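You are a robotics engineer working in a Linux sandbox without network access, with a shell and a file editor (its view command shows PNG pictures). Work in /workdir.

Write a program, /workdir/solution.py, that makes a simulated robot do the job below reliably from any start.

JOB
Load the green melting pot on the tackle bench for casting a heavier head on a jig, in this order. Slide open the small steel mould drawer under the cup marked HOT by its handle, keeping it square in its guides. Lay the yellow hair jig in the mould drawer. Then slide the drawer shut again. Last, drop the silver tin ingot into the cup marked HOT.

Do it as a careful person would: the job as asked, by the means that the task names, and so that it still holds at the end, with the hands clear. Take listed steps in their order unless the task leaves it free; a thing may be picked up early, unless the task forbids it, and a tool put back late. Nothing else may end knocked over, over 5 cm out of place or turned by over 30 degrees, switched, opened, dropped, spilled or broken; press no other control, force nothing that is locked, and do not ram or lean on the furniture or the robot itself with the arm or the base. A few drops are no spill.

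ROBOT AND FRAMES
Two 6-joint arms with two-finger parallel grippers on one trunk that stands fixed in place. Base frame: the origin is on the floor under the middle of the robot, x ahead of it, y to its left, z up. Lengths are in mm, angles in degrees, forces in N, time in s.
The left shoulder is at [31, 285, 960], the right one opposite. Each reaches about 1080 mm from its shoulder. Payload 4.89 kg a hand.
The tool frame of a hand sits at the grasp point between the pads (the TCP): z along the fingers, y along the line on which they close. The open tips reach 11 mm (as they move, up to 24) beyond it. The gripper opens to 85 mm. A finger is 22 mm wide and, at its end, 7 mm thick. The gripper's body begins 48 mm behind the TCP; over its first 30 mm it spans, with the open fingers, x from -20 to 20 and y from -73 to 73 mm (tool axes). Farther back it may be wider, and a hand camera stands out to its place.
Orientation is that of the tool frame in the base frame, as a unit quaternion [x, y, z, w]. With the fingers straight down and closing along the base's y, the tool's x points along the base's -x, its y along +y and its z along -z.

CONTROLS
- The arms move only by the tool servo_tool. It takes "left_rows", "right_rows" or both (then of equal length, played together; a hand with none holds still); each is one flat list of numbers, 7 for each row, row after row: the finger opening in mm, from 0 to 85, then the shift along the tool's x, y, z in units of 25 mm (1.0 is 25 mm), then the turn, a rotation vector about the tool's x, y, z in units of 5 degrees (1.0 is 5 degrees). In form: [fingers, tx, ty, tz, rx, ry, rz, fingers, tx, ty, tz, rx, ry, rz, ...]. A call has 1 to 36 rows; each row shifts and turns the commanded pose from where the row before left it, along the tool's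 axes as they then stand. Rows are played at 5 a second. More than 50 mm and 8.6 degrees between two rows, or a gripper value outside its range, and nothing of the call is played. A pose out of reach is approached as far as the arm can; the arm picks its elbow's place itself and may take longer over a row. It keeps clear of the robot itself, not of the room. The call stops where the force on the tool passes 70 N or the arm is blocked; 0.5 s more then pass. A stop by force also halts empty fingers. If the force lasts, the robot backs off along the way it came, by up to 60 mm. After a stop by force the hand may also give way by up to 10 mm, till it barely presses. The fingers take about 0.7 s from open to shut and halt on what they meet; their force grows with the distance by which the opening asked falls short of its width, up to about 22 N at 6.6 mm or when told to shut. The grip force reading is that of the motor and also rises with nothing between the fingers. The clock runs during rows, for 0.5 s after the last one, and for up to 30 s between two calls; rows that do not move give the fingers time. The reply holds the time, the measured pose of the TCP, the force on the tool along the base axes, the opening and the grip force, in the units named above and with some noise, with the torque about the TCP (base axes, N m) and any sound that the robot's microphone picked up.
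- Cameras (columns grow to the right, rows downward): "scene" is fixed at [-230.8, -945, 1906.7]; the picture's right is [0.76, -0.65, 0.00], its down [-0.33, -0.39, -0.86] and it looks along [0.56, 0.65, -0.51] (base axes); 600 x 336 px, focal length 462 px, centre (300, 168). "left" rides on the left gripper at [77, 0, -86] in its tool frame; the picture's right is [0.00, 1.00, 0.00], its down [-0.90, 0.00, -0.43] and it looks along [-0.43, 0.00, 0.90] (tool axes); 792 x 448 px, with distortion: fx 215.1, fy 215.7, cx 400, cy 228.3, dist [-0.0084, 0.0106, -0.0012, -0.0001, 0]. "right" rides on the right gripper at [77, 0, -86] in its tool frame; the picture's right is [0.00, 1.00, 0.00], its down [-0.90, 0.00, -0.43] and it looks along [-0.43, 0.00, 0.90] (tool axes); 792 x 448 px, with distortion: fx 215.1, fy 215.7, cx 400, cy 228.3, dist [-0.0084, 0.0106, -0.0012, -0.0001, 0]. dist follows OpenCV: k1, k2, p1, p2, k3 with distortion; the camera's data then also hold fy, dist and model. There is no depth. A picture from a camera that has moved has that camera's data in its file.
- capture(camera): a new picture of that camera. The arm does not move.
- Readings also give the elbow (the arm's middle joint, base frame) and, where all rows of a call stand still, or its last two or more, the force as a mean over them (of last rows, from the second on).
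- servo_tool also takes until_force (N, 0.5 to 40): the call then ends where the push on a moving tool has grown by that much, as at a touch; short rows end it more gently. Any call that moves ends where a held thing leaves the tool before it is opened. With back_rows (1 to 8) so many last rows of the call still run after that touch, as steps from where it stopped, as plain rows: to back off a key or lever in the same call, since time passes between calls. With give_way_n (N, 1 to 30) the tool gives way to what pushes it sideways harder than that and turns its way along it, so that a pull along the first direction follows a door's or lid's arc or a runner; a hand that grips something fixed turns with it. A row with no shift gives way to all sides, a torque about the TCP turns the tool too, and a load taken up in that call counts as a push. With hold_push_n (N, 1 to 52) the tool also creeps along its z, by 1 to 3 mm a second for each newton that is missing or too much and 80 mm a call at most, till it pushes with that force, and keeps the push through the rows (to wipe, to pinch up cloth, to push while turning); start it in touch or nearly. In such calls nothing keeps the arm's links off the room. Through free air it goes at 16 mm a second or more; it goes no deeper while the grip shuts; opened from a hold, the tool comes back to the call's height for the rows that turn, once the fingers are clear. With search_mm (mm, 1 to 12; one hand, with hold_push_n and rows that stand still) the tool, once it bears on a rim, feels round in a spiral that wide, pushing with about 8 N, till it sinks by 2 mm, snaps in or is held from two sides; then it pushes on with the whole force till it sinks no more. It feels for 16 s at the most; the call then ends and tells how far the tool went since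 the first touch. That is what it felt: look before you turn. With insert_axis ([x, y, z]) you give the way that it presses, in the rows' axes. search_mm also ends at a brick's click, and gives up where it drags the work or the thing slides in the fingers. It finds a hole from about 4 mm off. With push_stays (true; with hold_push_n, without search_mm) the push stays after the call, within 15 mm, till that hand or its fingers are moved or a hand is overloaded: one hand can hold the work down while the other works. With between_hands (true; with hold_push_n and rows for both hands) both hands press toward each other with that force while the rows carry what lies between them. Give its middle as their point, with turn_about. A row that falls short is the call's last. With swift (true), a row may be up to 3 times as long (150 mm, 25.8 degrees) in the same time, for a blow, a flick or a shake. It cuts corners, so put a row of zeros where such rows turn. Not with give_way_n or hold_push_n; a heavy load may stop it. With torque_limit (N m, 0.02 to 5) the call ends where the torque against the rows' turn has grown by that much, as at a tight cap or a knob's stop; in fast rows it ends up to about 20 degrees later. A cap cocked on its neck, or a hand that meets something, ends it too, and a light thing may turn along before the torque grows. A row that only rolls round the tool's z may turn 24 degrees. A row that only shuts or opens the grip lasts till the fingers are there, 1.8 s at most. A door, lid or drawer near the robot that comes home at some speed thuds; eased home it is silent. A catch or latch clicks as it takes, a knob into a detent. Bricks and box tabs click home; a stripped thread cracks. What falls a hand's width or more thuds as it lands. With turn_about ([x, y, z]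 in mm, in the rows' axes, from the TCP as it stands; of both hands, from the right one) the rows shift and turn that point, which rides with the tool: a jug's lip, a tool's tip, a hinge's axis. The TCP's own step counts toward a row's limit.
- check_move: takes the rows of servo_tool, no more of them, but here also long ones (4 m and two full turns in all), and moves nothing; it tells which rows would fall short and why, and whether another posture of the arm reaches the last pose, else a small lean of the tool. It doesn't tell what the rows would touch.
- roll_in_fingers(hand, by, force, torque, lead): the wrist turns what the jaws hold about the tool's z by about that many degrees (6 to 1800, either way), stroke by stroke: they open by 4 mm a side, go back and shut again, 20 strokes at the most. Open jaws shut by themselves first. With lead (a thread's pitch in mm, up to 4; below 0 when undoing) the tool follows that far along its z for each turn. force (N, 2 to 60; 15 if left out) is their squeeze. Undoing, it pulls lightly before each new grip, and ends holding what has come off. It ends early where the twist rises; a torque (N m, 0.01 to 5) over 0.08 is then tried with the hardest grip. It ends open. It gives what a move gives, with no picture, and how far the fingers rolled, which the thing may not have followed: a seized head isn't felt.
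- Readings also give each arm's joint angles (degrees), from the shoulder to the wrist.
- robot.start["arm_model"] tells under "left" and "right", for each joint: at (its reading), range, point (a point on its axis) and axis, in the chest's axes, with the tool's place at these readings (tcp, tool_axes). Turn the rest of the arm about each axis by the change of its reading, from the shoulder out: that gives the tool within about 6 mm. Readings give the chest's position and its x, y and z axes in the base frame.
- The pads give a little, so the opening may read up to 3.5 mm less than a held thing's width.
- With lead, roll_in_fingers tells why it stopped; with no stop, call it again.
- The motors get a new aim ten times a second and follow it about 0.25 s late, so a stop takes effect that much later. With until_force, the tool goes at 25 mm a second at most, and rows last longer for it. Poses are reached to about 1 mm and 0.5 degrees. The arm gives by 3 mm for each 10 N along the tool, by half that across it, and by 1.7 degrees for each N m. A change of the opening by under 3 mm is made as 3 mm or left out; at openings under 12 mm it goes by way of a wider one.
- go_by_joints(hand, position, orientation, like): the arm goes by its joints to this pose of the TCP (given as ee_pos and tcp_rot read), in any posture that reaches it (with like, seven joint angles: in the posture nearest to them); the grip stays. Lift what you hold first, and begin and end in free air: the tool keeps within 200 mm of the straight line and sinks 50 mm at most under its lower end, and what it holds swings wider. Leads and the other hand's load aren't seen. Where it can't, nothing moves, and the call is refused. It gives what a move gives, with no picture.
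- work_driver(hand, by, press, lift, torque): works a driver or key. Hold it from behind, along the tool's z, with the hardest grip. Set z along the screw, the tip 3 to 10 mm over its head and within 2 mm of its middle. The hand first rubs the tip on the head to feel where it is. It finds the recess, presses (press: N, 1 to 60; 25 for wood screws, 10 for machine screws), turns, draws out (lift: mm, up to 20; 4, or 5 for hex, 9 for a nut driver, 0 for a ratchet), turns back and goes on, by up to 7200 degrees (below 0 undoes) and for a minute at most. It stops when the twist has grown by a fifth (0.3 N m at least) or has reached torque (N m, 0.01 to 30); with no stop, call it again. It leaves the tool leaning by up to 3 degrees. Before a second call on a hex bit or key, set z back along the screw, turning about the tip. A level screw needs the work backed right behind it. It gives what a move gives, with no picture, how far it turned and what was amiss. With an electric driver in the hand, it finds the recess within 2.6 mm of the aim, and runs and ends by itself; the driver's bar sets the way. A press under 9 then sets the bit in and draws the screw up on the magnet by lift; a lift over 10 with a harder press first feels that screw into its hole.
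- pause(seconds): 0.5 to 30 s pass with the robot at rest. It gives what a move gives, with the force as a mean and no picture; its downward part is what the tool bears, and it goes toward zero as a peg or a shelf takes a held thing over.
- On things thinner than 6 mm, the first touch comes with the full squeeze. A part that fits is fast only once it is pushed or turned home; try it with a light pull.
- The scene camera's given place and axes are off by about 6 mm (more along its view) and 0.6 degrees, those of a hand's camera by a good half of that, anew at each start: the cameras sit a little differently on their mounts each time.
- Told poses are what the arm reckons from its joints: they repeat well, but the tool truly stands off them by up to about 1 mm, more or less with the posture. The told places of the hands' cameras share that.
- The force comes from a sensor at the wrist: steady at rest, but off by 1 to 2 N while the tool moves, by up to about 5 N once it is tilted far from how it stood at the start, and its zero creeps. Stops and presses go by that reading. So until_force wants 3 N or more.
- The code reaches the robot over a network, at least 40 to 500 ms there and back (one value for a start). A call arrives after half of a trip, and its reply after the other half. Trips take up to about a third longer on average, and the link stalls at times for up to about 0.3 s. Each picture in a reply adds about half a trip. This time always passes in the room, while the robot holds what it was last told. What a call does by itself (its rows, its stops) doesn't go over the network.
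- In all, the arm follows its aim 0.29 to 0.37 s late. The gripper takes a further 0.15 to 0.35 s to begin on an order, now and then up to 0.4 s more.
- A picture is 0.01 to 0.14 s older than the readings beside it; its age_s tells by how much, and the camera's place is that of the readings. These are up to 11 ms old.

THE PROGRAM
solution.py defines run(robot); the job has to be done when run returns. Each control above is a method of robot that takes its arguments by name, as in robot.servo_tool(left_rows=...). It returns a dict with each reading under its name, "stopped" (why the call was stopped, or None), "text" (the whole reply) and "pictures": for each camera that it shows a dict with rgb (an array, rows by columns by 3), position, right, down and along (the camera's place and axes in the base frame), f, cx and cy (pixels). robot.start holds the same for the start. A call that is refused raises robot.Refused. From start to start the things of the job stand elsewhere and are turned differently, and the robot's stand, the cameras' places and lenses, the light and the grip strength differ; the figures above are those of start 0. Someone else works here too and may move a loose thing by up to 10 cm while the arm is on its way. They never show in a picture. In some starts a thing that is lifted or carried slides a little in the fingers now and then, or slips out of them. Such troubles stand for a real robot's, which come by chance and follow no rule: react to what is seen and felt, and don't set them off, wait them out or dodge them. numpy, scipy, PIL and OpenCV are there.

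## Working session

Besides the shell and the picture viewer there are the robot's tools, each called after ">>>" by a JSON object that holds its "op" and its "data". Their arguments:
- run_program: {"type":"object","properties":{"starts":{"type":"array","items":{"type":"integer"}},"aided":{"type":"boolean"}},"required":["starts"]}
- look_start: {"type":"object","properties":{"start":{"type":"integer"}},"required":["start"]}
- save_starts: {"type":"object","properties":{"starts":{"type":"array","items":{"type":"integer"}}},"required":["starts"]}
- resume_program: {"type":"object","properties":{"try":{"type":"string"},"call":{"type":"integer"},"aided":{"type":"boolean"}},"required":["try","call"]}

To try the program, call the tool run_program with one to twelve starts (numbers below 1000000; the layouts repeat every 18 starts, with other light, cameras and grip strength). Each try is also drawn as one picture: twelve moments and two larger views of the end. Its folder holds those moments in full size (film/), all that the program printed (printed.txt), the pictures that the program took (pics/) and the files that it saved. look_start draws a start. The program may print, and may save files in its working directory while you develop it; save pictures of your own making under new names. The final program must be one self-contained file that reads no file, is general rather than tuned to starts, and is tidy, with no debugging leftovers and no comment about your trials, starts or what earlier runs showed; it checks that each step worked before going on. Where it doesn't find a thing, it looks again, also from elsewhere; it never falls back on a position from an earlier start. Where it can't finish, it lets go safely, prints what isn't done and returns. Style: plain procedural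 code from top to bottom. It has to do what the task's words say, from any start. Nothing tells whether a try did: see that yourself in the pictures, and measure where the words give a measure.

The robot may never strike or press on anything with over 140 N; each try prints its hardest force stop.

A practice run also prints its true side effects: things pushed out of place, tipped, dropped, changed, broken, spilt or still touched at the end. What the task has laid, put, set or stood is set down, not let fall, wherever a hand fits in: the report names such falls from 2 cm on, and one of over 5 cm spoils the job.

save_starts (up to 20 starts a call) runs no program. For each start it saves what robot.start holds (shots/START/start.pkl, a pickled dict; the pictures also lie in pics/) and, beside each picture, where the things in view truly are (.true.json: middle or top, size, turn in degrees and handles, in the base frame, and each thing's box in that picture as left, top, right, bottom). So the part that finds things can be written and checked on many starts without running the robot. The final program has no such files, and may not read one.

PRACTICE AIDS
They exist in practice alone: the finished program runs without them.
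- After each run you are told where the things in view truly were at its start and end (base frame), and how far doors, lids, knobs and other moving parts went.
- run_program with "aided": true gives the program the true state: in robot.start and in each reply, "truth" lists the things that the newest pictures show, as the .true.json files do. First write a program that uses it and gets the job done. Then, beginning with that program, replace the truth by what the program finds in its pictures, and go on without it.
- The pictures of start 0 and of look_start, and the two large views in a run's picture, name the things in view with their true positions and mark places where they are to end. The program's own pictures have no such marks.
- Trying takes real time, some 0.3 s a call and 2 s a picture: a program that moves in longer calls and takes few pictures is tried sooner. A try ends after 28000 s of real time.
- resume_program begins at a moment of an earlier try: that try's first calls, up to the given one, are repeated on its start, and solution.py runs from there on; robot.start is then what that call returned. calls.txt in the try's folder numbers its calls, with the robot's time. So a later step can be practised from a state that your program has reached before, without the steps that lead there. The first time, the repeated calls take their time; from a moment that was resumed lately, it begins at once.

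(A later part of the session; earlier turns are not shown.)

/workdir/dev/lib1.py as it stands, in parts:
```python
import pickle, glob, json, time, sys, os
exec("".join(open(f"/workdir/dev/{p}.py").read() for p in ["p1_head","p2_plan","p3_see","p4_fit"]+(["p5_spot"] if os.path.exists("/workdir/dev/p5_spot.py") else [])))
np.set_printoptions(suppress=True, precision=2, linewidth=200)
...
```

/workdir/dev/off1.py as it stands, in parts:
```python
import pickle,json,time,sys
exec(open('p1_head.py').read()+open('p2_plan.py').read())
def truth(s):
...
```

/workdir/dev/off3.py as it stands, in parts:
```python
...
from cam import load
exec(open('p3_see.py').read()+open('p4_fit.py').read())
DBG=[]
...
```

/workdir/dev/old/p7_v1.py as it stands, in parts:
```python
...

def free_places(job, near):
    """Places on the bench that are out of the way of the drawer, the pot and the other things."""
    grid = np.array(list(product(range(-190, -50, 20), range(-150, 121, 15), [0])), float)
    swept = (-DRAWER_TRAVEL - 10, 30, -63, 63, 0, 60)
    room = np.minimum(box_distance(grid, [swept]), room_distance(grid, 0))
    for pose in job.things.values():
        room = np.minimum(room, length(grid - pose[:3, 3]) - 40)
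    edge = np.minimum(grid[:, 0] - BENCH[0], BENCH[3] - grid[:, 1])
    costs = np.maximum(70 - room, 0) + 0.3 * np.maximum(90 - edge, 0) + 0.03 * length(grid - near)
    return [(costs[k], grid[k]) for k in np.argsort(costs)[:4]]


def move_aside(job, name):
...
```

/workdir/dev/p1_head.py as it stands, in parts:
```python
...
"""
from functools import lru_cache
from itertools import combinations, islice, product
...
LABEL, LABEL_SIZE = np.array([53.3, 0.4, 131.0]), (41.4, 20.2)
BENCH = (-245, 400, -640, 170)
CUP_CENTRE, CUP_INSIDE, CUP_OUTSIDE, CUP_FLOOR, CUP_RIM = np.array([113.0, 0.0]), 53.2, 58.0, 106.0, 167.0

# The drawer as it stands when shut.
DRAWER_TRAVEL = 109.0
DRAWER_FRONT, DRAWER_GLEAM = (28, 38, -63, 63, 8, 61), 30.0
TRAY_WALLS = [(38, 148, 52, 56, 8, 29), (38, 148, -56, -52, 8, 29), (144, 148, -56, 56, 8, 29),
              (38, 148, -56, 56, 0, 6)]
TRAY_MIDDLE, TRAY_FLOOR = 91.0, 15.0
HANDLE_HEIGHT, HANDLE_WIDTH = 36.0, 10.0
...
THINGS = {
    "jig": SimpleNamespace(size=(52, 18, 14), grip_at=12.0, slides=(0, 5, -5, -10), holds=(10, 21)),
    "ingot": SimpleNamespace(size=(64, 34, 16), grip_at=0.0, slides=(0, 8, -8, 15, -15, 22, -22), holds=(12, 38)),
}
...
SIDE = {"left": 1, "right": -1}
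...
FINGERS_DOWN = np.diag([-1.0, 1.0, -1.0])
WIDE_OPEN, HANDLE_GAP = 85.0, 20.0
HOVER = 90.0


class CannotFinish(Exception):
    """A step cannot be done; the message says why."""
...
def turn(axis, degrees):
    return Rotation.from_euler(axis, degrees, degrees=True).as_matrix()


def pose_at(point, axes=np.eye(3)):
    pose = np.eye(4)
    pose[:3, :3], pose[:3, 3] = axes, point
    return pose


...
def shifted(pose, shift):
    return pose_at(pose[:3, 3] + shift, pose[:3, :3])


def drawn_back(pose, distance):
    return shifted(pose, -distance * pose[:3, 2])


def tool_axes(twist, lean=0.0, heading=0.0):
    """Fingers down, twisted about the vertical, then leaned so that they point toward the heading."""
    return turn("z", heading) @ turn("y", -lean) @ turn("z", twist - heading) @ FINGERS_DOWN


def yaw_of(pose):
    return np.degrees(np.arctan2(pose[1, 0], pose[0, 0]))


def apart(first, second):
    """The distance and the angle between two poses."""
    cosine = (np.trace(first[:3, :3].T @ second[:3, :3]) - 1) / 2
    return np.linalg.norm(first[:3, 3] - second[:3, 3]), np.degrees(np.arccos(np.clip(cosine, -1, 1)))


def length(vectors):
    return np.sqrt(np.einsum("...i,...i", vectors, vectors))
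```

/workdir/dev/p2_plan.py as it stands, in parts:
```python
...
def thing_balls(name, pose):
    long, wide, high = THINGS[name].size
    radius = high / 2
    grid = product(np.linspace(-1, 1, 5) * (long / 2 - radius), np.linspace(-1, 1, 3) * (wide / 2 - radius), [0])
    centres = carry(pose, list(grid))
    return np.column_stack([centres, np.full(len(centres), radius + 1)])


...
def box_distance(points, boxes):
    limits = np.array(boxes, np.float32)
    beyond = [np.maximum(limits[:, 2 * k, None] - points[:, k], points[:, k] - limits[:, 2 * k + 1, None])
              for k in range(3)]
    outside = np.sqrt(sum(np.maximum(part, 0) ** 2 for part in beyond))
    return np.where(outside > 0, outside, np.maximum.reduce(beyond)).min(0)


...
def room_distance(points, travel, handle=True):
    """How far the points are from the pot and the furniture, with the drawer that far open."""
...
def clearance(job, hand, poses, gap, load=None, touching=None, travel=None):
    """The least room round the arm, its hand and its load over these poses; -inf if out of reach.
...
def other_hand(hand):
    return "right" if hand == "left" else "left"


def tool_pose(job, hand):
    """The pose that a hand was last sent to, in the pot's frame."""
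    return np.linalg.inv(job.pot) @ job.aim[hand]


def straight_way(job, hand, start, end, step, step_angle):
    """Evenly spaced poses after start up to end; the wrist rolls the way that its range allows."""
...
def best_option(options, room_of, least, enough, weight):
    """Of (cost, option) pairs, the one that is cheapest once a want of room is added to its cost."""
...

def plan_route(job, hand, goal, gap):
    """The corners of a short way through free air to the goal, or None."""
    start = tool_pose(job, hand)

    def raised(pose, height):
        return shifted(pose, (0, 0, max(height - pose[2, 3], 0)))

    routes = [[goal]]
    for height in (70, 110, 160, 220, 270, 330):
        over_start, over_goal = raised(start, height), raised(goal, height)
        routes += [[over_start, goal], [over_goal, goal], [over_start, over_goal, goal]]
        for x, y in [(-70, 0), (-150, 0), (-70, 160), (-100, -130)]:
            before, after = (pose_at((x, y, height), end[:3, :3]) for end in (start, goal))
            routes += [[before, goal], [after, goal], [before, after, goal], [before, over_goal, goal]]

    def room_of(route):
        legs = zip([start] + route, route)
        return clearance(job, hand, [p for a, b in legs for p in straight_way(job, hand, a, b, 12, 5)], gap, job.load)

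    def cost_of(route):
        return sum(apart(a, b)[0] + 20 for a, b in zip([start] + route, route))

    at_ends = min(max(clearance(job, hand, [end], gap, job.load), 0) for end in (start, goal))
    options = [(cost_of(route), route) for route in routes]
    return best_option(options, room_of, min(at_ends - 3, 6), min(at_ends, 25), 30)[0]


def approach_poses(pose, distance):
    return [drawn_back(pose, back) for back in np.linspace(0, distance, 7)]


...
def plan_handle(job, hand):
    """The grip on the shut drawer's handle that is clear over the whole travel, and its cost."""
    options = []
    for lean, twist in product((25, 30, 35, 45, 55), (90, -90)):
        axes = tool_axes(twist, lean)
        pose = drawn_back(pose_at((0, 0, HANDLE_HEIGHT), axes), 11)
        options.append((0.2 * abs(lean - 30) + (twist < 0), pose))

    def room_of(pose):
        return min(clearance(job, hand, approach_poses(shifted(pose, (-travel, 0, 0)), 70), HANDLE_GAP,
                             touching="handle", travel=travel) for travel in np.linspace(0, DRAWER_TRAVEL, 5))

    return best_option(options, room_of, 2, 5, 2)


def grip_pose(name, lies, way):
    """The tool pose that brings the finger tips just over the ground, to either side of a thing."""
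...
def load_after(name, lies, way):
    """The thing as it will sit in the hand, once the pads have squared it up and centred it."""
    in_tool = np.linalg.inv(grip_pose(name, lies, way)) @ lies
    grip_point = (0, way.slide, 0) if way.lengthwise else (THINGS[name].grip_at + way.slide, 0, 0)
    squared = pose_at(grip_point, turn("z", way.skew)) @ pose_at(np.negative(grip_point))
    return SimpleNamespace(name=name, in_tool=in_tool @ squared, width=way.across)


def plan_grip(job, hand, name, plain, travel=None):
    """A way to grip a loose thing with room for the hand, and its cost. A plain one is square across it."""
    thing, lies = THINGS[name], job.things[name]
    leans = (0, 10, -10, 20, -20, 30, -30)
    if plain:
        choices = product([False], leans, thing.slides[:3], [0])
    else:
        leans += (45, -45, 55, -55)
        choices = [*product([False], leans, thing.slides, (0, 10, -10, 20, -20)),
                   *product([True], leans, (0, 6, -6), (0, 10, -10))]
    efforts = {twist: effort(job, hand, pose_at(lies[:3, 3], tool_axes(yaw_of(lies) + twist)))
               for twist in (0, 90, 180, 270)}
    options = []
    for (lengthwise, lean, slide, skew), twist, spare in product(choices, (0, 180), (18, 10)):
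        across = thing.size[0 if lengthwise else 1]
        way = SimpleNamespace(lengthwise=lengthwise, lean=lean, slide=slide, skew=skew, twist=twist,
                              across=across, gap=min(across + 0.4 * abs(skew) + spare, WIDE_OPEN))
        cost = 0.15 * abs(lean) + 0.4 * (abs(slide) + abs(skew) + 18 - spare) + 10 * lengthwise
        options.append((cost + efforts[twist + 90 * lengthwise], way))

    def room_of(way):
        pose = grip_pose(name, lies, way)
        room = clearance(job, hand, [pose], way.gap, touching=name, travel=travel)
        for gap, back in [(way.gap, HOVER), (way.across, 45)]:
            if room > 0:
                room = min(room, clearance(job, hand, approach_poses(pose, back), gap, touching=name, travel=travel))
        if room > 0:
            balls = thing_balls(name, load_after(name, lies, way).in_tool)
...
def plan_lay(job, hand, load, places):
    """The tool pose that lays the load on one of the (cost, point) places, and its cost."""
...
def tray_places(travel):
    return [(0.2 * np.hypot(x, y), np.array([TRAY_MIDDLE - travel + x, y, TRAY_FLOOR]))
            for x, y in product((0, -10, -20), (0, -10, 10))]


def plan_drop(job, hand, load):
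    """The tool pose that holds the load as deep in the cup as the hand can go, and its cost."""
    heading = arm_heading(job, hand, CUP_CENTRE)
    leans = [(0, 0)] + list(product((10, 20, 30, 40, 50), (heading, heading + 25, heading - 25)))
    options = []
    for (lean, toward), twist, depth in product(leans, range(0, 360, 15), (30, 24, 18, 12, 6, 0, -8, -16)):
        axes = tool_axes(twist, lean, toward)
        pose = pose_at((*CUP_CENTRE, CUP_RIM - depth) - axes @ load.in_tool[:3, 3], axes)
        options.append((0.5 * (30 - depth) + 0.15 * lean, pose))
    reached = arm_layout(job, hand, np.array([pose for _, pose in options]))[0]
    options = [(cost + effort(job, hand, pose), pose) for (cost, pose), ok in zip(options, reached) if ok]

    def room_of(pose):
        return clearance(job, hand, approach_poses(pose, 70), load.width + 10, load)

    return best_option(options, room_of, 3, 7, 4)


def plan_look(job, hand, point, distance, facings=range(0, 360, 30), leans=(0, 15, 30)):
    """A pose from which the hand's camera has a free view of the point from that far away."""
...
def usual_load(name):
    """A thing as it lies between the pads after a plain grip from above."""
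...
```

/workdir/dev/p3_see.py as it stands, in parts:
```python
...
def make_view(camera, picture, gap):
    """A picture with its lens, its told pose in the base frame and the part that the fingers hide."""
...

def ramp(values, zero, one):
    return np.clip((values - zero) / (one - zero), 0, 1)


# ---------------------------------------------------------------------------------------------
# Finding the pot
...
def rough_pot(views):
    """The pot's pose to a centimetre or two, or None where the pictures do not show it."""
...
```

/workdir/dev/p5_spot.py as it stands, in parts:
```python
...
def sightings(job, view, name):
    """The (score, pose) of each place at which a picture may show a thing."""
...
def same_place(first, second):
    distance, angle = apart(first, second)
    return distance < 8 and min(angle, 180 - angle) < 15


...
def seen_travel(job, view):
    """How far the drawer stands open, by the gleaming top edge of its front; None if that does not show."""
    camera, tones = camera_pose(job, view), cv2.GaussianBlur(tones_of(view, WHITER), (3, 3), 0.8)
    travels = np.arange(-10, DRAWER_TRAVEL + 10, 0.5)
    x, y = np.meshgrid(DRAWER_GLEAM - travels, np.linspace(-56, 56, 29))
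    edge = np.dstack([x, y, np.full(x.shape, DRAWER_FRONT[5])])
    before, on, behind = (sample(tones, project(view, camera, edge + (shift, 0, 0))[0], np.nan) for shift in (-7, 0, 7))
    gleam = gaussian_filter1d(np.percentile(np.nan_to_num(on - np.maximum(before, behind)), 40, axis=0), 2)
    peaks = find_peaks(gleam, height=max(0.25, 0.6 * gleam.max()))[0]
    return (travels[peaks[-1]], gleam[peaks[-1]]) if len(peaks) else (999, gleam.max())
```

```bash
cd /workdir; grep -h -i -o -E ".{0,80}(fell short|falls short|out of reach|commanded pose).{0,160}" runs/*/printed.txt runs/*/log.txt runs/*/calls.txt 2>/dev/null | sed -E 's/[0-9.-]+/N/g' | sort | uniq -c | sort -rn | head -8 | cut -c1-330; ls runs | tr '\n' ' '; sed -n 28,50p runs/009_start7/log.txt | cut -c1-170
```

```text
     14 n row N (left hand): the force on the tool changed by as much as was asked; the commanded pose now lies on the row's line, as far along as the tool got ["stopped in row N (left hand): the force on the tool changed by as much as was asked; the commanded p
     12  row N (left hand): the force on the tool changed by as much as was asked; the commanded pose now lies on the row's line, as far along as the tool got ["stopped in row N (left hand): the force on the tool changed by as much as was asked; the commanded 
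      8  row N (right hand): the force on the tool changed by as much as was asked; the commanded pose now lies on the row's line, as far along as the tool got ["stopped in row N (right hand): the force on the tool changed by as much as was asked; the commanded 
      5 row N (right hand): the force on the tool changed by as much as was asked; the commanded pose now lies on the row's line, as far along as the tool got ["stopped in row N (right hand): the force on the tool changed by as much as was asked; the commanded
      3  N] gap N  stopped in row N (left hand): the held thing left the tool; the commanded pose is now the measured one ['stopped in row N (left hand): the held thing left the tool; the commanded pose is now the measured one']
      2 , N] gap N  stopped in row N (left hand): the held thing left the tool; the commanded pose is now the measured one ['stopped in row N (left hand): the held thing left the tool; the commanded pose is now the measured one']
      2  N] gap N  stopped in row N (left hand): the held thing left the tool; the commanded pose is now the measured one ['heard: thud', 'stopped in row N (left hand): the held thing left the tool; the commanded pose is now the measured one']
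      1  up on its way (stopped in row N (left hand): the held thing left the tool; the commanded pose is now the measured one)
003_start1 004_start16 005_start12 006_start7 007_start9 008_start0 008_start1 008_start10 008_start2 008_start3 008_start4 008_start5 008_start6 008_start8 009_start11 009_start12 009_start13 009_start14 009_start15 009_start16 009_start17 009_start7    t 59.3 l [-122.6 -220.1  115.7] err [-2.2 -0.9 -0.2] F [0.1, 0.3, -0.2] gap 20.3   
   t 60.4 l [-120.  -218.8  115.7] err [ 0.4  0.4 -0.2] F [-0.5, 0.0, 0.4] gap 20.3   
   t 62.4 l [-120.1 -219.   115.8] err [ 0.3  0.2 -0.1] F [-0.1, 0.1, 0.0] gap 36.4   
   pic 7 left ['try_pick', 'lay_jig'] [('hair jig', [497.0, -121.0, 867.0], 177.0, 0), ('tin ingot', [396.0, 247.0, 868.0], 135.0, 0)]
pick jig {'lengthwise': False, 'lean': 0, 'slide': 0, 'skew': 0, 'twist': 180, 'across': 18, 'gap': 36.0} 0.0 0.0 12.75
   t 64.4 l [-120.  -219.    61.1] err [0.4 0.2 0.2] F [-0.1, -0.3, 0.9] gap 36.4   
   pic 8 left ['KEEPVIEW', 'try_pick', 'lay_jig'] [('hair jig', [497.0, -121.0, 867.0], 177.0, 0), ('tin ingot', [396.0, 247.0, 868.0], 135.0, 0)]
   t 67.5 l [-119.7 -218.9   25.6] err [ 0.7  0.3 -0.3] F [0.5, -0.2, 1.2] gap 36.4 {'until_force': 5.0}  
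   t 69.4 l [-119.7 -218.9   25.6] err [ 0.7  0.3 -0.3] F [0.6, -0.2, 1.1] gap 18.0   
   pic 9 left ['KEEPVIEW', 'try_pick', 'lay_jig'] [('hair jig', [497.0, -121.0, 867.0], 177.0, 0), ('tin ingot', [396.0, 247.0, 868.0], 135.0, 0)]
   t 71.8 l [-119.9 -219.    70.8] err [ 0.5  0.2 -0.1] F [-0.1, -0.3, -0.2] gap 18.0   
   pic 10 left ['KEEPVIEW', 'try_pick', 'lay_jig'] [('hair jig', [497.0, -121.0, 912.0], 177.0, 0), ('tin ingot', [396.0, 247.0, 868.0], 135.0, 0)]
   t 76.7 l [-27.4  -6.1  90.9] err [ 1.  -0.1 -0.5] F [0.5, -0.3, 0.6] gap 18.0   
   pic 11 left ['KEEPVIEW', 'set_down', 'lay_jig'] [('hair jig', [587.0, 99.0, 931.0], -150.0, 2), ('tin ingot', [396.0, 247.0, 868.0], 135.0, 0)]
   t 80.5 l [-27.3  -6.2  45.7] err [ 1.1 -0.2 -0.7] F [0.3, 0.1, 0.0] gap 18.0 {'until_force': 5.0}  
   t 82.5 l [-27.3  -5.8  42.7] err [1.1 0.2 3.3] F [0.2, -0.4, 0.9] gap 18.0 {'until_force': 4} stopped in row 6 (left hand): the force on the tool changed by as much as
   t 84.5 l [-27.3  -5.9  42.7] err [-0.  -0.1 -0. ] F [-0.1, -0.5, 0.4] gap 34.0   
   t 86.2 l [-27.   -6.1 112.5] err [ 0.7 -0.3 -0.2] F [0.0, -0.4, 0.1] gap 34.0   
   pic 12 left ['KEEPVIEW', 'lay_jig'] [('hair jig', [587.0, 99.0, 882.0], -150.0, 0), ('tin ingot', [396.0, 247.0, 868.0], 135.0, 0)]
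   t 90.9 l [-149.2   -0.4  106.5] err [ 0.3 -0.4  0.4] F [-0.4, -1.0, 0.6] gap 34.0   
   t 93.0 l [-149.2   -0.4  106.5] err [ 0.3 -0.4  0.4] F [-0.6, -1.3, 0.8] gap 20.0   
   pic 13 left ['KEEPVIEW', 'slide_drawer', 'move_drawer', 'shut_drawer'] [('hair jig', [587.0, 99.0, 882.0], -150.0, 0), ('tin ingot', [396.0, 247.0, 868.0], 135.0, 0)]
   t 95.1 l [-129.6   -1.    71.4] err [-0.1 -1.  -0.1] F [-0.3, -0.9, 0.4] gap 20.0   
```

```bash
cd /workdir; cat > solution.py <<'E'
def run(robot):
    r = robot.servo_tool(left_rows=[85, -2, 0, 0, 0, 0, 0] * 16)
    print(r["left_ee_pos"], r["stopped"], [l for l in r["text"].split("\n") if not l.startswith(("time_s", "left_", "right_", "left j", "right j", "chest"))])
    r = robot.servo_tool(left_rows=[85, 2, 0, 0, 0, 0, 0] * 8)
    print(r["left_ee_pos"], r["stopped"], [l for l in r["text"].split("\n") if not l.startswith(("time_s", "left_", "right_", "left j", "right j", "chest"))])
E
```

```text
(no output)
```

>>> {"op": "run_program", "data": {"starts": [2], "aided": true}}

```text
start 2: the program ran to its end; ended at 5 s after 2 calls; force stops 1, the hardest at 70 N; side effects: none; picture: runs/010_start2/film.png
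truly, at the start (base frame, mm): sinker mould slide middle [623.0, 100.0, 886.0], slid to 0.0 (shut 0.0, open 109.0); hair jig middle [402.0, 64.0, 867.0], turned 72.0 degrees; tin ingot middle [396.0, 250.0, 868.0], turned 130.0 degrees; melting pot middle [665.0, 55.0, 943.0], turned 90.0 degrees; pour lever middle [591.0, 175.0, 1056.0], turned to -0.0 degrees (shut 0.0, open 22.0); melting pot dial middle [573.0, -20.0, 900.0], turned to 0.0 degrees (shut 0.0, open 200.0); curing box door middle [588.0, -218.0, 955.0], turned to 0.0 degrees (shut 0.0, open 110.0); wooden lure blank middle [398.0, -200.0, 871.0], turned -90.0 degrees; corn meal box middle [788.0, 414.0, 1105.0], turned -85.0 degrees
truly, at the end (base frame, mm): sinker mould slide middle [623.0, 100.0, 886.0], slid to 0.0 (shut 0.0, open 109.0); hair jig middle [402.0, 64.0, 867.0], turned 72.0 degrees; tin ingot middle [396.0, 250.0, 868.0], turned 130.0 degrees; melting pot middle [665.0, 55.0, 943.0], turned 90.0 degrees; pour lever middle [591.0, 175.0, 1056.0], turned to -0.0 degrees (shut 0.0, open 22.0); melting pot dial middle [573.0, -20.0, 900.0], turned to 0.0 degrees (shut 0.0, open 200.0); curing box door middle [588.0, -218.0, 955.0], turned to 0.0 degrees (shut 0.0, open 110.0); wooden lure blank middle [398.0, -200.0, 871.0], turned -90.0 degrees
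truly, parts that move: sinker mould slide slides from 0 (shut) to 109 (open) mm: 0 at the start, 0 to 0 on the way, 0 at the end; pour lever turns from 0 (shut) to 22 (open) degrees: -0 at the start, -0 to -0 on the way, -0 at the end; melting pot dial turns from 0 (shut) to 200 (open) degrees: 0 at the start, 0 to 0 on the way, 0 at the end; curing box door turns from 0 (shut) to 110 (open) degrees: 0 at the start, 0 to 0 on the way, 0 at the end; leeches drawer slides from 0 (shut) to 93 (open) mm: 0 at the start, 0 to 0 on the way, 0 at the end; midges drawer slides from 0 (shut) to 93 (open) mm: 0 at the start, 0 to 0 on the way, 0 at the end; poppers drawer slides from 0 (shut) to 93 (open) mm: -0 at the start, -0 to -0 on the way, -0 at the end
[703.6, 243.6, 1265.1] stopped in row 7 (left hand): the force on the tool passed its limit at 70 N (the readings are from after the stop); the commanded pose is now the measured one ['stops so far: 1, the hardest at 70 N', 'stopped in row 7 (left hand): the force on the tool passed its limit at 70 N (the readings are from after the stop); the commanded pose is now the measured one']
[304.0, 240.4, 1268.5] None ['stops so far: 1, the hardest at 70 N']
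```

```bash
cd /workdir; cat > solution.py <<'E'
def run(robot):
    r = robot.servo_tool(right_rows=[85, 0, 0, -2, 0, 0, 0] * 12)
    print(r["right_ee_pos"], r["stopped"], [l for l in r["text"].split("\n") if not l.startswith(("time_s", "left_", "right_", "left j", "right j", "chest"))])
    r = robot.servo_tool(right_rows=[85, 0, 0, 2, 0, 0, 0] * 3)
    print(r["right_ee_pos"], r["stopped"], [l for l in r["text"].split("\n") if not l.startswith(("time_s", "left_", "right_", "left j", "right j", "chest"))])
E
```

```text
(no output)
```

>>> {"op": "run_program", "data": {"starts": [2], "aided": true}}

```text
start 2: the program ran to its end; ended at 4 s after 2 calls; force stops 0; side effects: none; picture: runs/011_start2/film.png
truly, at the start (base frame, mm): sinker mould slide middle [623.0, 100.0, 886.0], slid to 0.0 (shut 0.0, open 109.0); hair jig middle [402.0, 64.0, 867.0], turned 72.0 degrees; tin ingot middle [396.0, 250.0, 868.0], turned 130.0 degrees; melting pot middle [665.0, 55.0, 943.0], turned 90.0 degrees; pour lever middle [591.0, 175.0, 1056.0], turned to -0.0 degrees (shut 0.0, open 22.0); melting pot dial middle [573.0, -20.0, 900.0], turned to 0.0 degrees (shut 0.0, open 200.0); curing box door middle [588.0, -218.0, 955.0], turned to 0.0 degrees (shut 0.0, open 110.0); wooden lure blank middle [398.0, -200.0, 871.0], turned -90.0 degrees; corn meal box middle [788.0, 414.0, 1105.0], turned -85.0 degrees
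truly, at the end (base frame, mm): sinker mould slide middle [623.0, 100.0, 886.0], slid to 0.0 (shut 0.0, open 109.0); hair jig middle [402.0, 64.0, 867.0], turned 72.0 degrees; tin ingot middle [396.0, 250.0, 868.0], turned 130.0 degrees; melting pot middle [665.0, 55.0, 943.0], turned 90.0 degrees; pour lever middle [591.0, 175.0, 1056.0], turned to -0.0 degrees (shut 0.0, open 22.0); curing box door middle [588.0, -218.0, 955.0], turned to 0.0 degrees (shut 0.0, open 110.0); melting pot dial middle [573.0, -20.0, 900.0], turned to 0.0 degrees (shut 0.0, open 200.0); corn meal box middle [788.0, 414.0, 1105.0], turned -85.0 degrees; wooden lure blank middle [398.0, -200.0, 871.0], turned -90.0 degrees
truly, parts that move: sinker mould slide slides from 0 (shut) to 109 (open) mm: 0 at the start, 0 to 0 on the way, 0 at the end; pour lever turns from 0 (shut) to 22 (open) degrees: -0 at the start, -0 to -0 on the way, -0 at the end; melting pot dial turns from 0 (shut) to 200 (open) degrees: 0 at the start, 0 to 0 on the way, 0 at the end; curing box door turns from 0 (shut) to 110 (open) degrees: 0 at the start, 0 to 0 on the way, 0 at the end
[384.3, -42.6, 1442.3] None ['right hand out of reach, approached as far as the arm can: row 5 (row 5: joint 3 at its end (1 is at the shoulder); short by 25.0 mm and 0.0 degrees)']
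[385.6, -42.7, 1292.7] None []
```

```bash
cd /workdir/dev; python3 - <<'E'
s=open('p5_spot.py').read()
s=s.replace("return (travels[peaks[-1]], gleam[peaks[-1]]) if len(peaks) else (999, gleam.max())\n","return travels[peaks[-1]] if len(peaks) else None\n\n\n")
open('p5_spot.py','w').write(s)

s=open('p2_plan.py').read()
s=s.replace('''def plan_route(job, hand, goal, gap):
    """The corners of a short way through free air to the goal, or None."""
    start = tool_pose(job, hand)
''','''def from_bench_edge(points):
    return np.minimum(points[..., 0] - BENCH[0], BENCH[3] - points[..., 1])


def plan_route(job, goal):
    """The corners of a short way through free air to the goal, or None. A load keeps off the bench's edge."""
    hand, start = job.hand, tool_pose(job, job.hand)
    gap = job.load.width if job.load else job.gap[hand]
''')
s=s.replace('''        return sum(apart(a, b)[0] + 20 for a, b in zip([start] + route, route))
''','''        exposed = sum(pose[2, 3] * ramp(from_bench_edge(pose[:3, 3]), 130, 30) for pose in route if job.load)
        return sum(apart(a, b)[0] + 20 for a, b in zip([start] + route, route)) + 2 * exposed
''')
s=s.replace('''    for lean, twist in product((25, 30, 35, 45, 55), (90, -90)):
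        axes = tool_axes(twist, lean)
        pose = drawn_back(pose_at((0, 0, HANDLE_HEIGHT), axes), 11)
        options.append((0.2 * abs(lean - 30) + (twist < 0), pose))
''','''    for lean, twist, back in product((25, 30, 35, 45, 55), (90, -90), (11, 16)):
        pose = drawn_back(pose_at((0, 0, HANDLE_HEIGHT), tool_axes(twist, lean)), back)
        options.append((0.2 * abs(lean - 30) + (twist < 0) + back - 11, pose))
''')
s=s.replace('''    """A way to grip a loose thing with room for the hand, and its cost. A plain one is square across it."""
''','''    """A way to grip a loose thing with room for the hand, and its cost.

    A plain one is square across it. Ways like those that have just missed cost more.
    """
''')
s=s.replace('''        options.append((cost + efforts[twist + 90 * lengthwise], way))
''','''        cost += 3 * sum((lengthwise == old.lengthwise) + (twist == old.twist) + (slide == old.slide)
                        for old in job.missed)
        options.append((cost + efforts[twist + 90 * lengthwise], way))
''')
s=s.replace('''def plan_drop(job''','''def free_places(job, near):
    """Places on the bench that are out of the way of the drawer, the pot and the other things."""
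    grid = np.array(list(product(range(-190, -50, 20), range(-135, 121, 15), [0])), float)
    swept = (-DRAWER_TRAVEL - 10, 30, -63, 63, 0, 60)
    room = np.minimum(box_distance(grid, [swept]), room_distance(grid, 0))
    for pose in job.things.values():
        room = np.minimum(room, length(grid - pose[:3, 3]) - 40)
    costs = np.maximum(70 - room, 0) + 0.3 * np.maximum(90 - from_bench_edge(grid), 0) + 0.03 * length(grid - near)
    return [(costs[k], grid[k]) for k in np.argsort(costs)[:4]]


def plan_drop(job''')
open('p2_plan.py','w').write(s)

s=open('p3_see.py').read()
s=s.replace('''

def ramp(values, zero, one):
    return np.clip((values - zero) / (one - zero), 0, 1)
''','')
open('p3_see.py','w').write(s)
s=open('p1_head.py').read()
s=s.replace('''    return np.sqrt(np.einsum("...i,...i", vectors, vectors))
''','''    return np.sqrt(np.einsum("...i,...i", vectors, vectors))


def ramp(values, zero, one):
    return np.clip((values - zero) / (one - zero), 0, 1)
''')
s=s.replace("from functools import","from contextlib import suppress\nfrom functools import")
s=s.replace("HOVER = 90.0\n","HOVER = 90.0\nTRIES = 15\n")
s=s.replace("BENCH = (-245, 400, -640, 170)\n","BENCH = (-245, 400, -640, 170)\nBENCH_PARTS = [(-120, 0, 0), (-110, 110, 0), (-110, -200, 0), (100, 125, 0), (270, 0, 0), (-100, -480, 0)]\n")
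open('p1_head.py','w').write(s)
E
cat > p6_move.py <<'E'
# ---------------------------------------------------------------------------------------------
# Moving
# ---------------------------------------------------------------------------------------------

def measured_pose(job, hand):
    """The pose of a hand as last read, in the base frame."""
    axes = Rotation.from_quat(job.reading[hand + "_tcp_rot"]).as_matrix()
    return pose_at(job.reading[hand + "_ee_pos"], axes)


def play(job, hand, poses, gap, **options):
    """Send a hand through poses in the pot's frame, a row for each. Gives whether it went all the way."""
    job.gap[hand] = gap
    for first in range(0, len(poses), 36):
        rows = []
        for pose in poses[first:first + 36]:
            step = np.linalg.inv(tool_pose(job, hand)) @ pose
            rows += [gap, *step[:3, 3] / 25, *Rotation.from_matrix(step[:3, :3]).as_rotvec(degrees=True) / 5]
            job.aim[hand] = job.pot @ pose
        job.reading.update(job.robot.servo_tool(**{hand + "_rows": [float(number) for number in rows]}, **options))
        distance, angle = apart(measured_pose(job, hand), job.aim[hand])
        if job.reading["stopped"] or distance > 12 or angle > 5:
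            job.aim[hand] = measured_pose(job, hand)
            return False
    return True


def finger_gap(job):
    return job.reading[job.hand + "_finger_gap"]


def set_fingers(job, gap):
    """Open or shut the working hand where it stands; gives the opening that it reached."""
    play(job, job.hand, [tool_pose(job, job.hand)] * 3, gap)
    return finger_gap(job)


def note_beneath(job, ground):
    """Note the load as lying flat on the ground under the hand."""
    name, held = job.load.name, tool_pose(job, job.hand) @ job.load.in_tool
    job.things[name] = pose_at((*held[:2, 3], ground + THINGS[name].size[2] / 2), turn("z", yaw_of(held)))
    job.load = None


def still_held(job):
    """Whether there is a load between the fingers. Fingers that may be closing are given time first."""
    if job.load and (job.reading["stopped"] or finger_gap(job) < job.load.width - 3):
        job.load.width = set_fingers(job, 0)
        if job.load.width < 6:
            print(f"The {job.load.name} slipped out of the fingers.")
            note_beneath(job, 0.0)
    return job.load is not None


def glide(job, corners):
    """Take the working hand through free air. Gives whether it arrived, with its load if it had one."""
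    hand, poses = job.hand, [tool_pose(job, job.hand)]
    for corner in corners:
        poses += straight_way(job, hand, poses[-1], corner, 25 if job.load else 35, 7) + [corner]
    arrived = play(job, hand, poses[1:] + poses[-1:], job.gap[hand])
    if job.reading["stopped"] and "left the tool" not in job.reading["stopped"]:
        raise CannotFinish(f"the {hand} arm met something on its way")
    distance, angle = apart(measured_pose(job, hand), job.aim[hand])
    if arrived and (distance > 1.5 or angle > 1):
        job.aim[hand] = measured_pose(job, hand)
        arrived = play(job, hand, straight_way(job, hand, tool_pose(job, hand), corners[-1], 25, 7), job.gap[hand])
    return (job.load is None or still_held(job)) and arrived


def draw_back(job, distance):
    return glide(job, [drawn_back(tool_pose(job, job.hand), distance)])


def go_to(job, goal):
    """Take the working hand to a pose, round all that is known. Gives False if it lost its load on the way."""
    load = job.load
    for _ in range(3):
        route = plan_route(job, goal)
        if route is not None and (glide(job, route) or job.load is not load):
            return job.load is load
    raise CannotFinish(f"the {job.hand} arm has no free way to where it is needed")


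def feel_to(job, goal, step=4.0, force=5.0):
    """Go straight and slowly until something pushes back. Gives how far short of the goal it ended."""
    hand = job.hand
    play(job, hand, straight_way(job, hand, tool_pose(job, hand), goal, step, 2), job.gap[hand], until_force=force)
    return apart(measured_pose(job, hand), job.pot @ goal)[0]


def park(job):
    """Draw the working hand back beside the robot, clear of the bench and of the other hand."""
    places = [(300, 430), (250, 400), (260, 330), (220, 280)]
    options = [(cost, np.linalg.inv(job.pot) @ pose_at((x, y * SIDE[job.hand], 1290), FINGERS_DOWN))
               for cost, (x, y) in enumerate(places)]
    pose = best_option(options, lambda pose: clearance(job, job.hand, [pose], WIDE_OPEN), 0, 40, 0.2)[0]
    if pose is None:
        raise CannotFinish(f"there is no room to park the {job.hand} arm")
    go_to(job, pose)


# ---------------------------------------------------------------------------------------------
# Looking
# ---------------------------------------------------------------------------------------------

def take_view(job, camera):
    job.reading.update(job.robot.capture(camera=camera))
    return make_view(camera, job.reading["pictures"][camera], job.reading.get(camera + "_finger_gap"))


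def look_at(job, point, distance, **choices):
    """A picture of the point from the working hand, in a list that is empty if it cannot get there."""
    pose = plan_look(job, job.hand, np.array(point, float), distance, **choices)
    route = None if pose is None else plan_route(job, pose)
    if route is None:
        return []
    if glide(job, route) and job.gap[job.hand] != WIDE_OPEN:
        set_fingers(job, WIDE_OPEN)
    return [take_view(job, job.hand)]


def glance(job):
    """A picture from where the working hand stands; the loose things that it shows are noted."""
    views = [take_view(job, job.hand)]
    for name in list(job.things):
        spot(job, name, views)
    return views


def locate(job, name, views):
    """Find a loose thing: in these fresh pictures, else where it was last, else all over the bench."""
    places = [job.things[name][:3, 3]] if name in job.things else []
    looks = product(places + BENCH_PARTS, (range(-60, 61, 30), range(90, 271, 30)))
    while not spot(job, name, views):
        place, facings = next(looks, (None, None))
        if place is None:
            raise CannotFinish(f"the {name} was not found")
        views = views + look_at(job, place, 280, facings=facings)


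def find_pot(job):
    """Raise both cameras toward the bench, in one direction after another, until the pot is found."""
    views = [make_view(camera, picture, WIDE_OPEN) for camera, picture in job.robot.start["pictures"].items()]
    points = {hand: job.aim[hand][:3, 3] for hand in SIDE}
    for heading, lean in [(0, 30), (25, 40), (-25, 40), (0, 10)]:
        for hand in SIDE:
            goal = pose_at(points[hand], tool_axes(heading, lean, heading))
            play(job, hand, straight_way(job, hand, job.aim[hand], goal, 30, 7) + [goal] * 2, WIDE_OPEN)
        job.views = [take_view(job, hand) for hand in SIDE]
        pot = rough_pot(views + job.views)
        if pot is not None:
            job.pot = pot
            if fit_pot(job, job.views, (12, 8, 5, 3)) > 0.4:
                return
        job.pot, job.mount = np.eye(4), {hand: np.zeros(6) for hand in SIDE}
        views = [take_view(job, "scene")] + job.views
    raise CannotFinish("the melting pot was not found")


def choose_hand(job):
    """The hand that works the drawer and reaches the cup with the most ease."""
    costs = {hand: plan_handle(job, hand)[1] + plan_drop(job, hand, usual_load("ingot"))[1] for hand in SIDE}
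    hand = min(costs, key=costs.get)
    if costs[hand] == np.inf:
        raise CannotFinish("neither arm reaches both the drawer and the cup")
    return hand


def use_hand(job, hand):
    """Make this the working hand: park the other, and measure the pot from three sides. Gives the pictures."""
    job.hand = other_hand(hand)
    park(job)
    job.hand = hand
    views = look_at(job, (10, -20, 30), 300, facings=(0, 20, -20), leans=(25, 35, 15, 45))
    views += look_at(job, (-10, -60, 30), 340, facings=(90, 70, 110, 50), leans=(0, 15, 30))
    views += look_at(job, (20, 30, 30), 320, facings=(-90, -70, -110, -50), leans=(15, 0, 30))
    job.views += views
    if not views or fit_pot(job, job.views, (6, 4, 3)) < 0.4:
        raise CannotFinish("the pot could not be measured from close by")
    return views


E
cat > p7_steps.py <<'E'
# ---------------------------------------------------------------------------------------------
# Handling the loose things
# ---------------------------------------------------------------------------------------------

def can_grip(job, hand, name, plain, travel=None):
    return plan_grip(job, hand, name, plain, travel)[0] is not None


def reach_for(job, name, plain):
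    """Bring the open hand close over a thing, and follow it if it moves. Gives the way to grip it, or None."""
    for _ in range(6):
        planned, way = job.things[name], plan_grip(job, job.hand, name, plain)[0]
        if way is None:
            return None
        go_to(job, drawn_back(grip_pose(name, planned, way), HOVER))
        set_fingers(job, way.gap)
        locate(job, name, glance(job))
        aimed = job.things[name]
        pose = grip_pose(name, aimed, way)
        room = clearance(job, job.hand, approach_poses(pose, HOVER), way.gap, touching=name)
        if same_place(aimed, planned) and room > 1 and job.gap[job.hand] == way.gap:
            glide(job, [drawn_back(pose, HOVER), drawn_back(pose, 35)])
            glance(job)
            if same_place(job.things[name], aimed):
                job.things[name] = aimed
                return way
            draw_back(job, HOVER - 35)
    return None


def try_pick(job, name, plain):
    """One try to lift a thing. Gives whether it is in the hand; if not, it has been found anew."""
    way = reach_for(job, name, plain)
    if way is None:
        return False
    pose = grip_pose(name, job.things[name], way)
    width = set_fingers(job, 0) if feel_to(job, pose) < 4 else 0
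    least, most = (way.across - 12, way.across + 4) if way.lengthwise else THINGS[name].holds
    if least < width < most:
        job.load, job.missed = load_after(name, job.things.pop(name), way), []
        job.load.width = width
        draw_back(job, 45)
    else:
        job.missed.append(way)
    if job.load is None:
        set_fingers(job, way.gap)
        glide(job, [drawn_back(pose, HOVER)])
        locate(job, name, glance(job))
    return job.load is not None


def let_go(job, ground, spare):
    """Open the hand by that much if it still holds its load, and draw it back. Gives whether it did hold it."""
    held = still_held(job)
    if held:
        gap = min(job.load.width + spare, WIDE_OPEN)
        note_beneath(job, ground)
        set_fingers(job, gap)
    draw_back(job, 70)
    return held


def set_down(job, places):
    """Lower the load on to one of the (cost, point) places until it touches. Gives False if it slipped before."""
    pose = plan_lay(job, job.hand, job.load, places)[0]
    if pose is None:
        raise CannotFinish(f"there is no way to set the {job.load.name} down")
    if not go_to(job, drawn_back(pose, 45)):
        return False
    feel_to(job, drawn_back(pose, 5))
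    if not job.reading["stopped"]:
        feel_to(job, shifted(pose, (0, 0, -2)), step=1.2, force=4)
    return let_go(job, places[0][1][2], 16)


def set_aside(job):
    set_down(job, free_places(job, tool_pose(job, job.hand)[:3, 3]))


def hand_for(job, name):
    """The working hand if it can grip a thing in any way, else the other one if that can, else None."""
    return next((hand for hand in (job.hand, other_hand(job.hand)) if can_grip(job, hand, name, False)), None)


def move_aside(job, name):
    """One try to put a thing where it is easy to take and not in the drawer's way."""
    working, able = job.hand, hand_for(job, name)
    if able is None:
        raise CannotFinish(f"the {name} lies where no hand can grip it")
    if able != working:
        use_hand(job, able)
    if try_pick(job, name, False):
        set_aside(job)
        locate(job, name, glance(job))
    if able != working:
        use_hand(job, working)


def pick_up(job, name):
    """Get a thing into the working hand with a plain grip, making room for that first where needed."""
    for _ in range(TRIES):
        if len(job.missed) < 3 and can_grip(job, job.hand, name, True):
            if try_pick(job, name, True):
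                return
        elif job.travel > 0 and hand_for(job, name) is None:
            shut_drawer(job)
            open_drawer(job)
        else:
            move_aside(job, name)
    raise CannotFinish(f"the {name} could not be picked up")


# ---------------------------------------------------------------------------------------------
# The drawer
# ---------------------------------------------------------------------------------------------

def in_drawers_way(job, name):
    balls = thing_balls(name, job.things[name])
    swept = (-DRAWER_TRAVEL - 35, 30, -40, 40, 0, 60), (DRAWER_FRONT[0] - DRAWER_TRAVEL, 38, -63, 63, 0, 60)
    return np.min(box_distance(balls[:, :3], swept) - balls[:, 3]) < 8


def note_travel(job, views):
    """Take the drawer's travel from the pictures where they differ from what was known."""
    for view in views:
        seen = seen_travel(job, view)
        if seen is not None and abs(seen - job.travel) > 4:
            job.travel = seen


def work_handle(job, grip, goal):
    """Slide the gripped handle along the guides, with no more force than it takes, and ease it to its stop."""
    way = 1 if goal > 0 else -1
    for force in (12, 12, 20, 30, 40, 40):
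        lag = tool_pose(job, job.hand)[0, 3] - (grip[0, 3] - job.travel)
        beyond, step = (4, 0.8) if way * (goal - job.travel) < 12 else (-6, 4)
        feel_to(job, shifted(grip, (lag - goal - way * beyond, 0, 0)), step, force)
        job.travel = grip[0, 3] - (np.linalg.inv(job.pot) @ measured_pose(job, job.hand))[0, 3]
        if abs(finger_gap(job) - HANDLE_WIDTH) > 4 or (beyond > 0 and way * (goal - job.travel) < 4):
            break
    play(job, job.hand, [shifted(grip, (-job.travel, 0, 0))], 0)


def move_drawer(job, goal):
    """Slide the drawer by its handle to its stop at that travel; this is both felt and seen."""
    for _ in range(4):
        grip = plan_handle(job, job.hand)[0]
        if grip is None:
            raise CannotFinish("there is no room for the hand at the drawer's handle")
        at_handle = shifted(grip, (-job.travel, 0, 0))
        go_to(job, drawn_back(at_handle, 70))
        set_fingers(job, HANDLE_GAP)
        draw_back(job, -40)
        if feel_to(job, at_handle) < 4 and abs(set_fingers(job, 0) - HANDLE_WIDTH) < 4:
            work_handle(job, grip, goal)
        set_fingers(job, HANDLE_GAP)
        draw_back(job, 70)
        note_travel(job, glance(job))
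        if abs(job.travel - goal) < 4:
            job.travel = goal
            return
    raise CannotFinish("the drawer does not slide all the way")


# ---------------------------------------------------------------------------------------------
# The steps of the job
# ---------------------------------------------------------------------------------------------

def get_bearings(job):
    find_pot(job)
    views = use_hand(job, choose_hand(job))
    for name in THINGS:
        locate(job, name, views)


def open_drawer(job):
    """Clear the drawer's way, see to it that the jig can be taken afterwards, and pull the drawer out."""
    for _ in range(TRIES):
        awkward = [name for name in THINGS if in_drawers_way(job, name)]
        if not can_grip(job, job.hand, "jig", True, DRAWER_TRAVEL):
            awkward.append("jig")
        if not awkward:
            move_drawer(job, DRAWER_TRAVEL)
            return
        move_aside(job, awkward[0])
    raise CannotFinish("the drawer's way could not be cleared")


def jig_in_tray(job):
    balls = thing_balls("jig", job.things["jig"]) + (job.travel, 0, 0, 0)
    return balls[0, 2] > TRAY_FLOOR and np.all(box_distance(balls[:, :3], TRAY_WALLS + [DRAWER_FRONT]) > 3)


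def lay_jig(job):
    """Lay the jig on the drawer's floor. One that fell in by itself is taken up and laid, if it can be."""
    for _ in range(TRIES):
        pick_up(job, "jig")
        laid = set_down(job, tray_places(job.travel))
        locate(job, "jig", glance(job))
        if jig_in_tray(job) and (laid or not can_grip(job, job.hand, "jig", True)):
            del job.things["jig"]
            return
    raise CannotFinish("the jig could not be got into the drawer")


def shut_drawer(job):
    move_drawer(job, 0.0)


def ingot_in_cup(job):
    """Whether the ingot shows in the cup, from where the hand stands or else from right above."""
    if bright_area_in_cup(job, take_view(job, job.hand)) > 400:
        return True
    return any(bright_area_in_cup(job, view) > 400 for view in look_at(job, (*CUP_CENTRE, CUP_FLOOR + 16), 220))


def drop_ingot(job):
    """Let the ingot go low in the cup. If it does not go in as it is held, it is put down and taken anew."""
    for _ in range(TRIES):
        pick_up(job, "ingot")
        pose = plan_drop(job, job.hand, job.load)[0]
        if pose is not None and go_to(job, drawn_back(pose, 60)):
            if feel_to(job, pose) < 12 or not still_held(job):
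                let_go(job, CUP_FLOOR, 10)
            else:
                glide(job, [drawn_back(pose, 60)])
        if job.load:
            set_aside(job)
        elif ingot_in_cup(job):
            del job.things["ingot"]
            return
        locate(job, "ingot", glance(job))
    raise CannotFinish("the ingot could not be got into the cup")


def check_drawer(job):
    note_travel(job, look_at(job, (30, 0, 60), 280, facings=(0, 20, -20), leans=(25, 35, 15, 45)))
    if job.travel > 0:
        shut_drawer(job)


def let_go_safely(job):
    """Put down what the hand still holds, on a free place or else on what is right beneath, and draw back."""
    with suppress(CannotFinish):
        if job.load:
            set_aside(job)
    if job.load:
        here = tool_pose(job, job.hand)
        feel_to(job, shifted(here, (0, 0, -here[2, 3])))
        let_go(job, 0.0, 16)
    set_fingers(job, max(job.gap[job.hand], HANDLE_GAP))
    park(job)


def run(robot):
    job = SimpleNamespace(robot=robot, reading=dict(robot.start), views=[], pot=np.eye(4), travel=0.0, things={},
                          hand=None, load=None, missed=[], gap=dict.fromkeys(SIDE, WIDE_OPEN),
                          mount={hand: np.zeros(6) for hand in SIDE})
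    job.aim = {hand: measured_pose(job, hand) for hand in SIDE}
    steps = {"find the pot, the jig and the ingot": get_bearings,
             "open the drawer": open_drawer,
             "lay the jig in the drawer": lay_jig,
             "shut the drawer": shut_drawer,
             "drop the ingot into the cup": drop_ingot,
             "check that the drawer is still shut": check_drawer,
             "draw the hand back": park}
    left = list(steps)
    try:
        for what, step in steps.items():
            step(job)
            left.remove(what)
        print("Done: the jig lies in the shut drawer and the ingot in the cup.")
    except (CannotFinish, robot.Refused) as trouble:
        print(f"Stopped, as {trouble}. Not done: {'; '.join(left)}.")
        with suppress(CannotFinish, robot.Refused):
            if job.hand:
                let_go_safely(job)
E
cat > aid.py <<'E'


import pickle, sys, time, traceback
REC, TRUTH, LINES, JOB = [], {}, [], []
np.set_printoptions(suppress=True, precision=2, linewidth=200)
def OUT(*a):
    LINES.append(" ".join(str(round(x, 2)) if isinstance(x, float) else str(x) for x in a))
def STACK(k):
    f = sys._getframe(k); names = []
    while f and f.f_code.co_name != "run":
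        if f.f_code.co_name[0] not in "_<": names.append(f.f_code.co_name)
        f = f.f_back
    return names
def PS(p): return None if p is None else "(%.0f %.0f %.0f y%.0f)" % (*p[:3, 3], yaw_of(p))
def TRUE(job, name):
    t = TRUTH.get({"jig": "hair jig", "ingot": "tin ingot"}[name])
    return "" if t is None else "true " + PS(np.linalg.inv(job.pot) @ pose_at(t["centre"], turn("z", t["yaw"]))) + " tilt %s" % t["tilt"]
o_play, o_view, o_spot, o_fit, o_seen, o_cup, o_reach, o_run = play, take_view, spot, fit_pot, seen_travel, bright_area_in_cup, reach_for, run
def _play(job, hand, poses, gap, **options):
    JOB[:] = [job]; ok = o_play(job, hand, poses, gap, **options); r = job.reading
    p = np.linalg.inv(job.pot) @ measured_pose(job, hand)
    OUT("   t", r["time_s"], hand[0], STACK(2)[:2], p[:3, 3].round(1), "err", (p[:3, 3] - poses[-1][:3, 3]).round(1), "F", r[hand + "_contact_force"], "gap", r[hand + "_finger_gap"], options or "", "" if ok else "HALT",
        [l[:110] for l in r["text"].split("\n") if not l.startswith(("time_s", "left_", "right_", "left joints", "right joints", "chest"))] or "")
    return ok
def _view(job, camera):
    v = o_view(job, camera); r = job.reading
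    for t in job.robot.start.get("truth", []): TRUTH.setdefault(t["name"], t)
    for t in r.get("truth", []): TRUTH[t["name"]] = t
    REC.append(dict(camera=camera, picture=r["pictures"][camera], truth=r.get("truth"), known=dict(TRUTH), gap=r.get(camera + "_finger_gap"), travel=job.travel,
                    load=job.load and dict(vars(job.load)), tool=measured_pose(job, camera) if camera in SIDE else None, where=STACK(2), things=dict(job.things), t=r.get("time_s")))
    v.index = len(REC) - 1
    OUT("   pic", v.index, camera, STACK(2))
    return v
def _spot(job, name, views):
    new = any(name not in v.sightings for v in views); old = job.things.get(name); ok = o_spot(job, name, views)
    if new: OUT("spot", name, [v.index for v in views], ("MOVED " if old is not None and not same_place(old, job.things[name]) else "") + PS(job.things[name]) if ok else "-", TRUE(job, name),
                sorted([(round(float(s), 2), PS(p)) for v in views for s, p in v.sightings[name]], reverse=True)[:4])
    return ok
def _fit(job, views, reaches):
    q = o_fit(job, views, reaches); OUT("fit", float(q), PS(job.pot)); return q
def _seen(job, view):
    t = o_seen(job, view); OUT("travel felt", float(job.travel), "seen", t); return t
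def _cup(job, view):
    a = o_cup(job, view); OUT("cup", a); return a
def _reach(job, name, plain):
    w = o_reach(job, name, plain); OUT("pick", name, plain, w and tuple(vars(w).values())); return w
play, take_view, spot, fit_pot, seen_travel, bright_area_in_cup, reach_for = _play, _view, _spot, _fit, _seen, _cup, _reach
def run(robot):
    t0 = time.process_time()
    try: o_run(robot)
    finally:
        OUT("cpu", time.process_time() - t0)
        pickle.dump(dict(rec=REC, pot=JOB[0].pot, mount=JOB[0].mount, start=robot.start), open("rec.pkl", "wb"))
        open("log.txt", "w").write("\n".join(LINES) + "\n")
E
cat > build.sh <<'E'
#!/bin/bash
cd /workdir/dev
if [ "$1" = final ]; then extra=""; else extra="aid.py $1"; fi
cat p1_head.py p2_plan.py p3_see.py p4_fit.py p5_spot.py p6_move.py p7_steps.py $extra > ../solution.py
python3 -m py_compile ../solution.py; rm -rf ../__pycache__
E
./build.sh; tail -c 200 p4_fit.py | cat -A | tail -4; wc -l ../solution.py
```

```text
        off = misses(least_squares(residuals, start, max_nfev=15).x)$
    return np.sum(np.abs(off) < 1.5) / max(sum(match[3] for match in matches), 100)$
$
$
1440 ../solution.py
```

```bash
cd /workdir/dev; python3 - <<'E'
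s=open('p7_steps.py').read()
s=s.replace('''        go_to(job, drawn_back(grip_pose(name, planned, way), HOVER))
        set_fingers(job, way.gap)
        locate''','''        stand_off(job, grip_pose(name, planned, way), HOVER, way.gap)
        locate''')
s=s.replace('''        if same_place(aimed, planned) and room > 1 and job.gap[job.hand] == way.gap:
            glide(job, [drawn_back(pose, HOVER), drawn_back(pose, 35)])
''','''        if same_place(aimed, planned) and room > 1:
            stand_off(job, pose, HOVER, way.gap)
            draw_back(job, 35 - HOVER)
''')
s=s.replace('''        go_to(job, drawn_back(at_handle, 70))
        set_fingers(job, HANDLE_GAP)
''','''        stand_off(job, at_handle, 70, HANDLE_GAP)
''')
open('p7_steps.py','w').write(s)
s=open('p6_move.py').read()
s=s.replace('''def feel_to(''','''def stand_off(job, pose, distance, gap):
    """Bring the empty hand that far short of a pose, with its fingers that far open."""
    go_to(job, drawn_back(pose, distance))
    if job.gap[job.hand] != gap:
        set_fingers(job, gap)


def feel_to(''')
open('p6_move.py','w').write(s)
E
./build.sh
cat > summ.py <<'E'
import sys,glob,re
for d in [d for p in sys.argv[1:] for d in sorted(glob.glob(f"/workdir/runs/{p}"),key=lambda p:int(p.split("start")[1]))]:
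    try: L=open(d+"/log.txt").read().split("\n")
    except: print(d,"no log"); continue
    out=[]; 
    for l in L:
        if l.startswith("fit"): out.append("q"+l.split()[1])
        elif l.startswith("pick"): w=l.split(); out.append(f"[{w[1][0]}{'' if w[2]=='True' else '*'} {''.join(w[3:]).replace('False','').replace('True','L')[1:-1].strip(',')}]")
        elif l.startswith("travel"): w=l.split(); out.append(f"T{float(w[2]):.1f}/{w[4]}")
        elif l.startswith("cup"): out.append("cup"+l.split()[1])
        elif "MOVED" in l: out.append("MOVED-"+l.split()[1][0])
        elif "left the tool" in l: out.append("SLIP")
        elif "passed its limit" in l or "out of reach" in l or "blocked" in l: out.append("!!"+l[-120:])
        elif "heard" in l: out.append("heard:"+re.search(r"heard: ([^']*)",l).group(1))
        elif "'look_at', 'locate'" in l and " pic " in l: out.append("search")
        elif l.startswith("cpu"): out.append("cpu"+l.split()[1].split(".")[0])
    F=[max(abs(float(x)) for x in re.search(r"F \[([^\]]*)\]",l).group(1).split(",")) for l in L if " F [" in l]
    t=[l.split()[1:3] for l in L if l.startswith("   t ")][-1]
    print(d.split("/")[-1],f"L{int(d.split('start')[1])%18}",t[1],f"t{float(t[0]):.0f} F{max(F):.0f}"," ".join(out),"|",open(d+"/printed.txt").read().strip().split("\n")[-1][:5] if "Done:" in open(d+"/printed.txt").read() else open(d+"/printed.txt").read()[-300:])
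E
```

```text
(no output)
```

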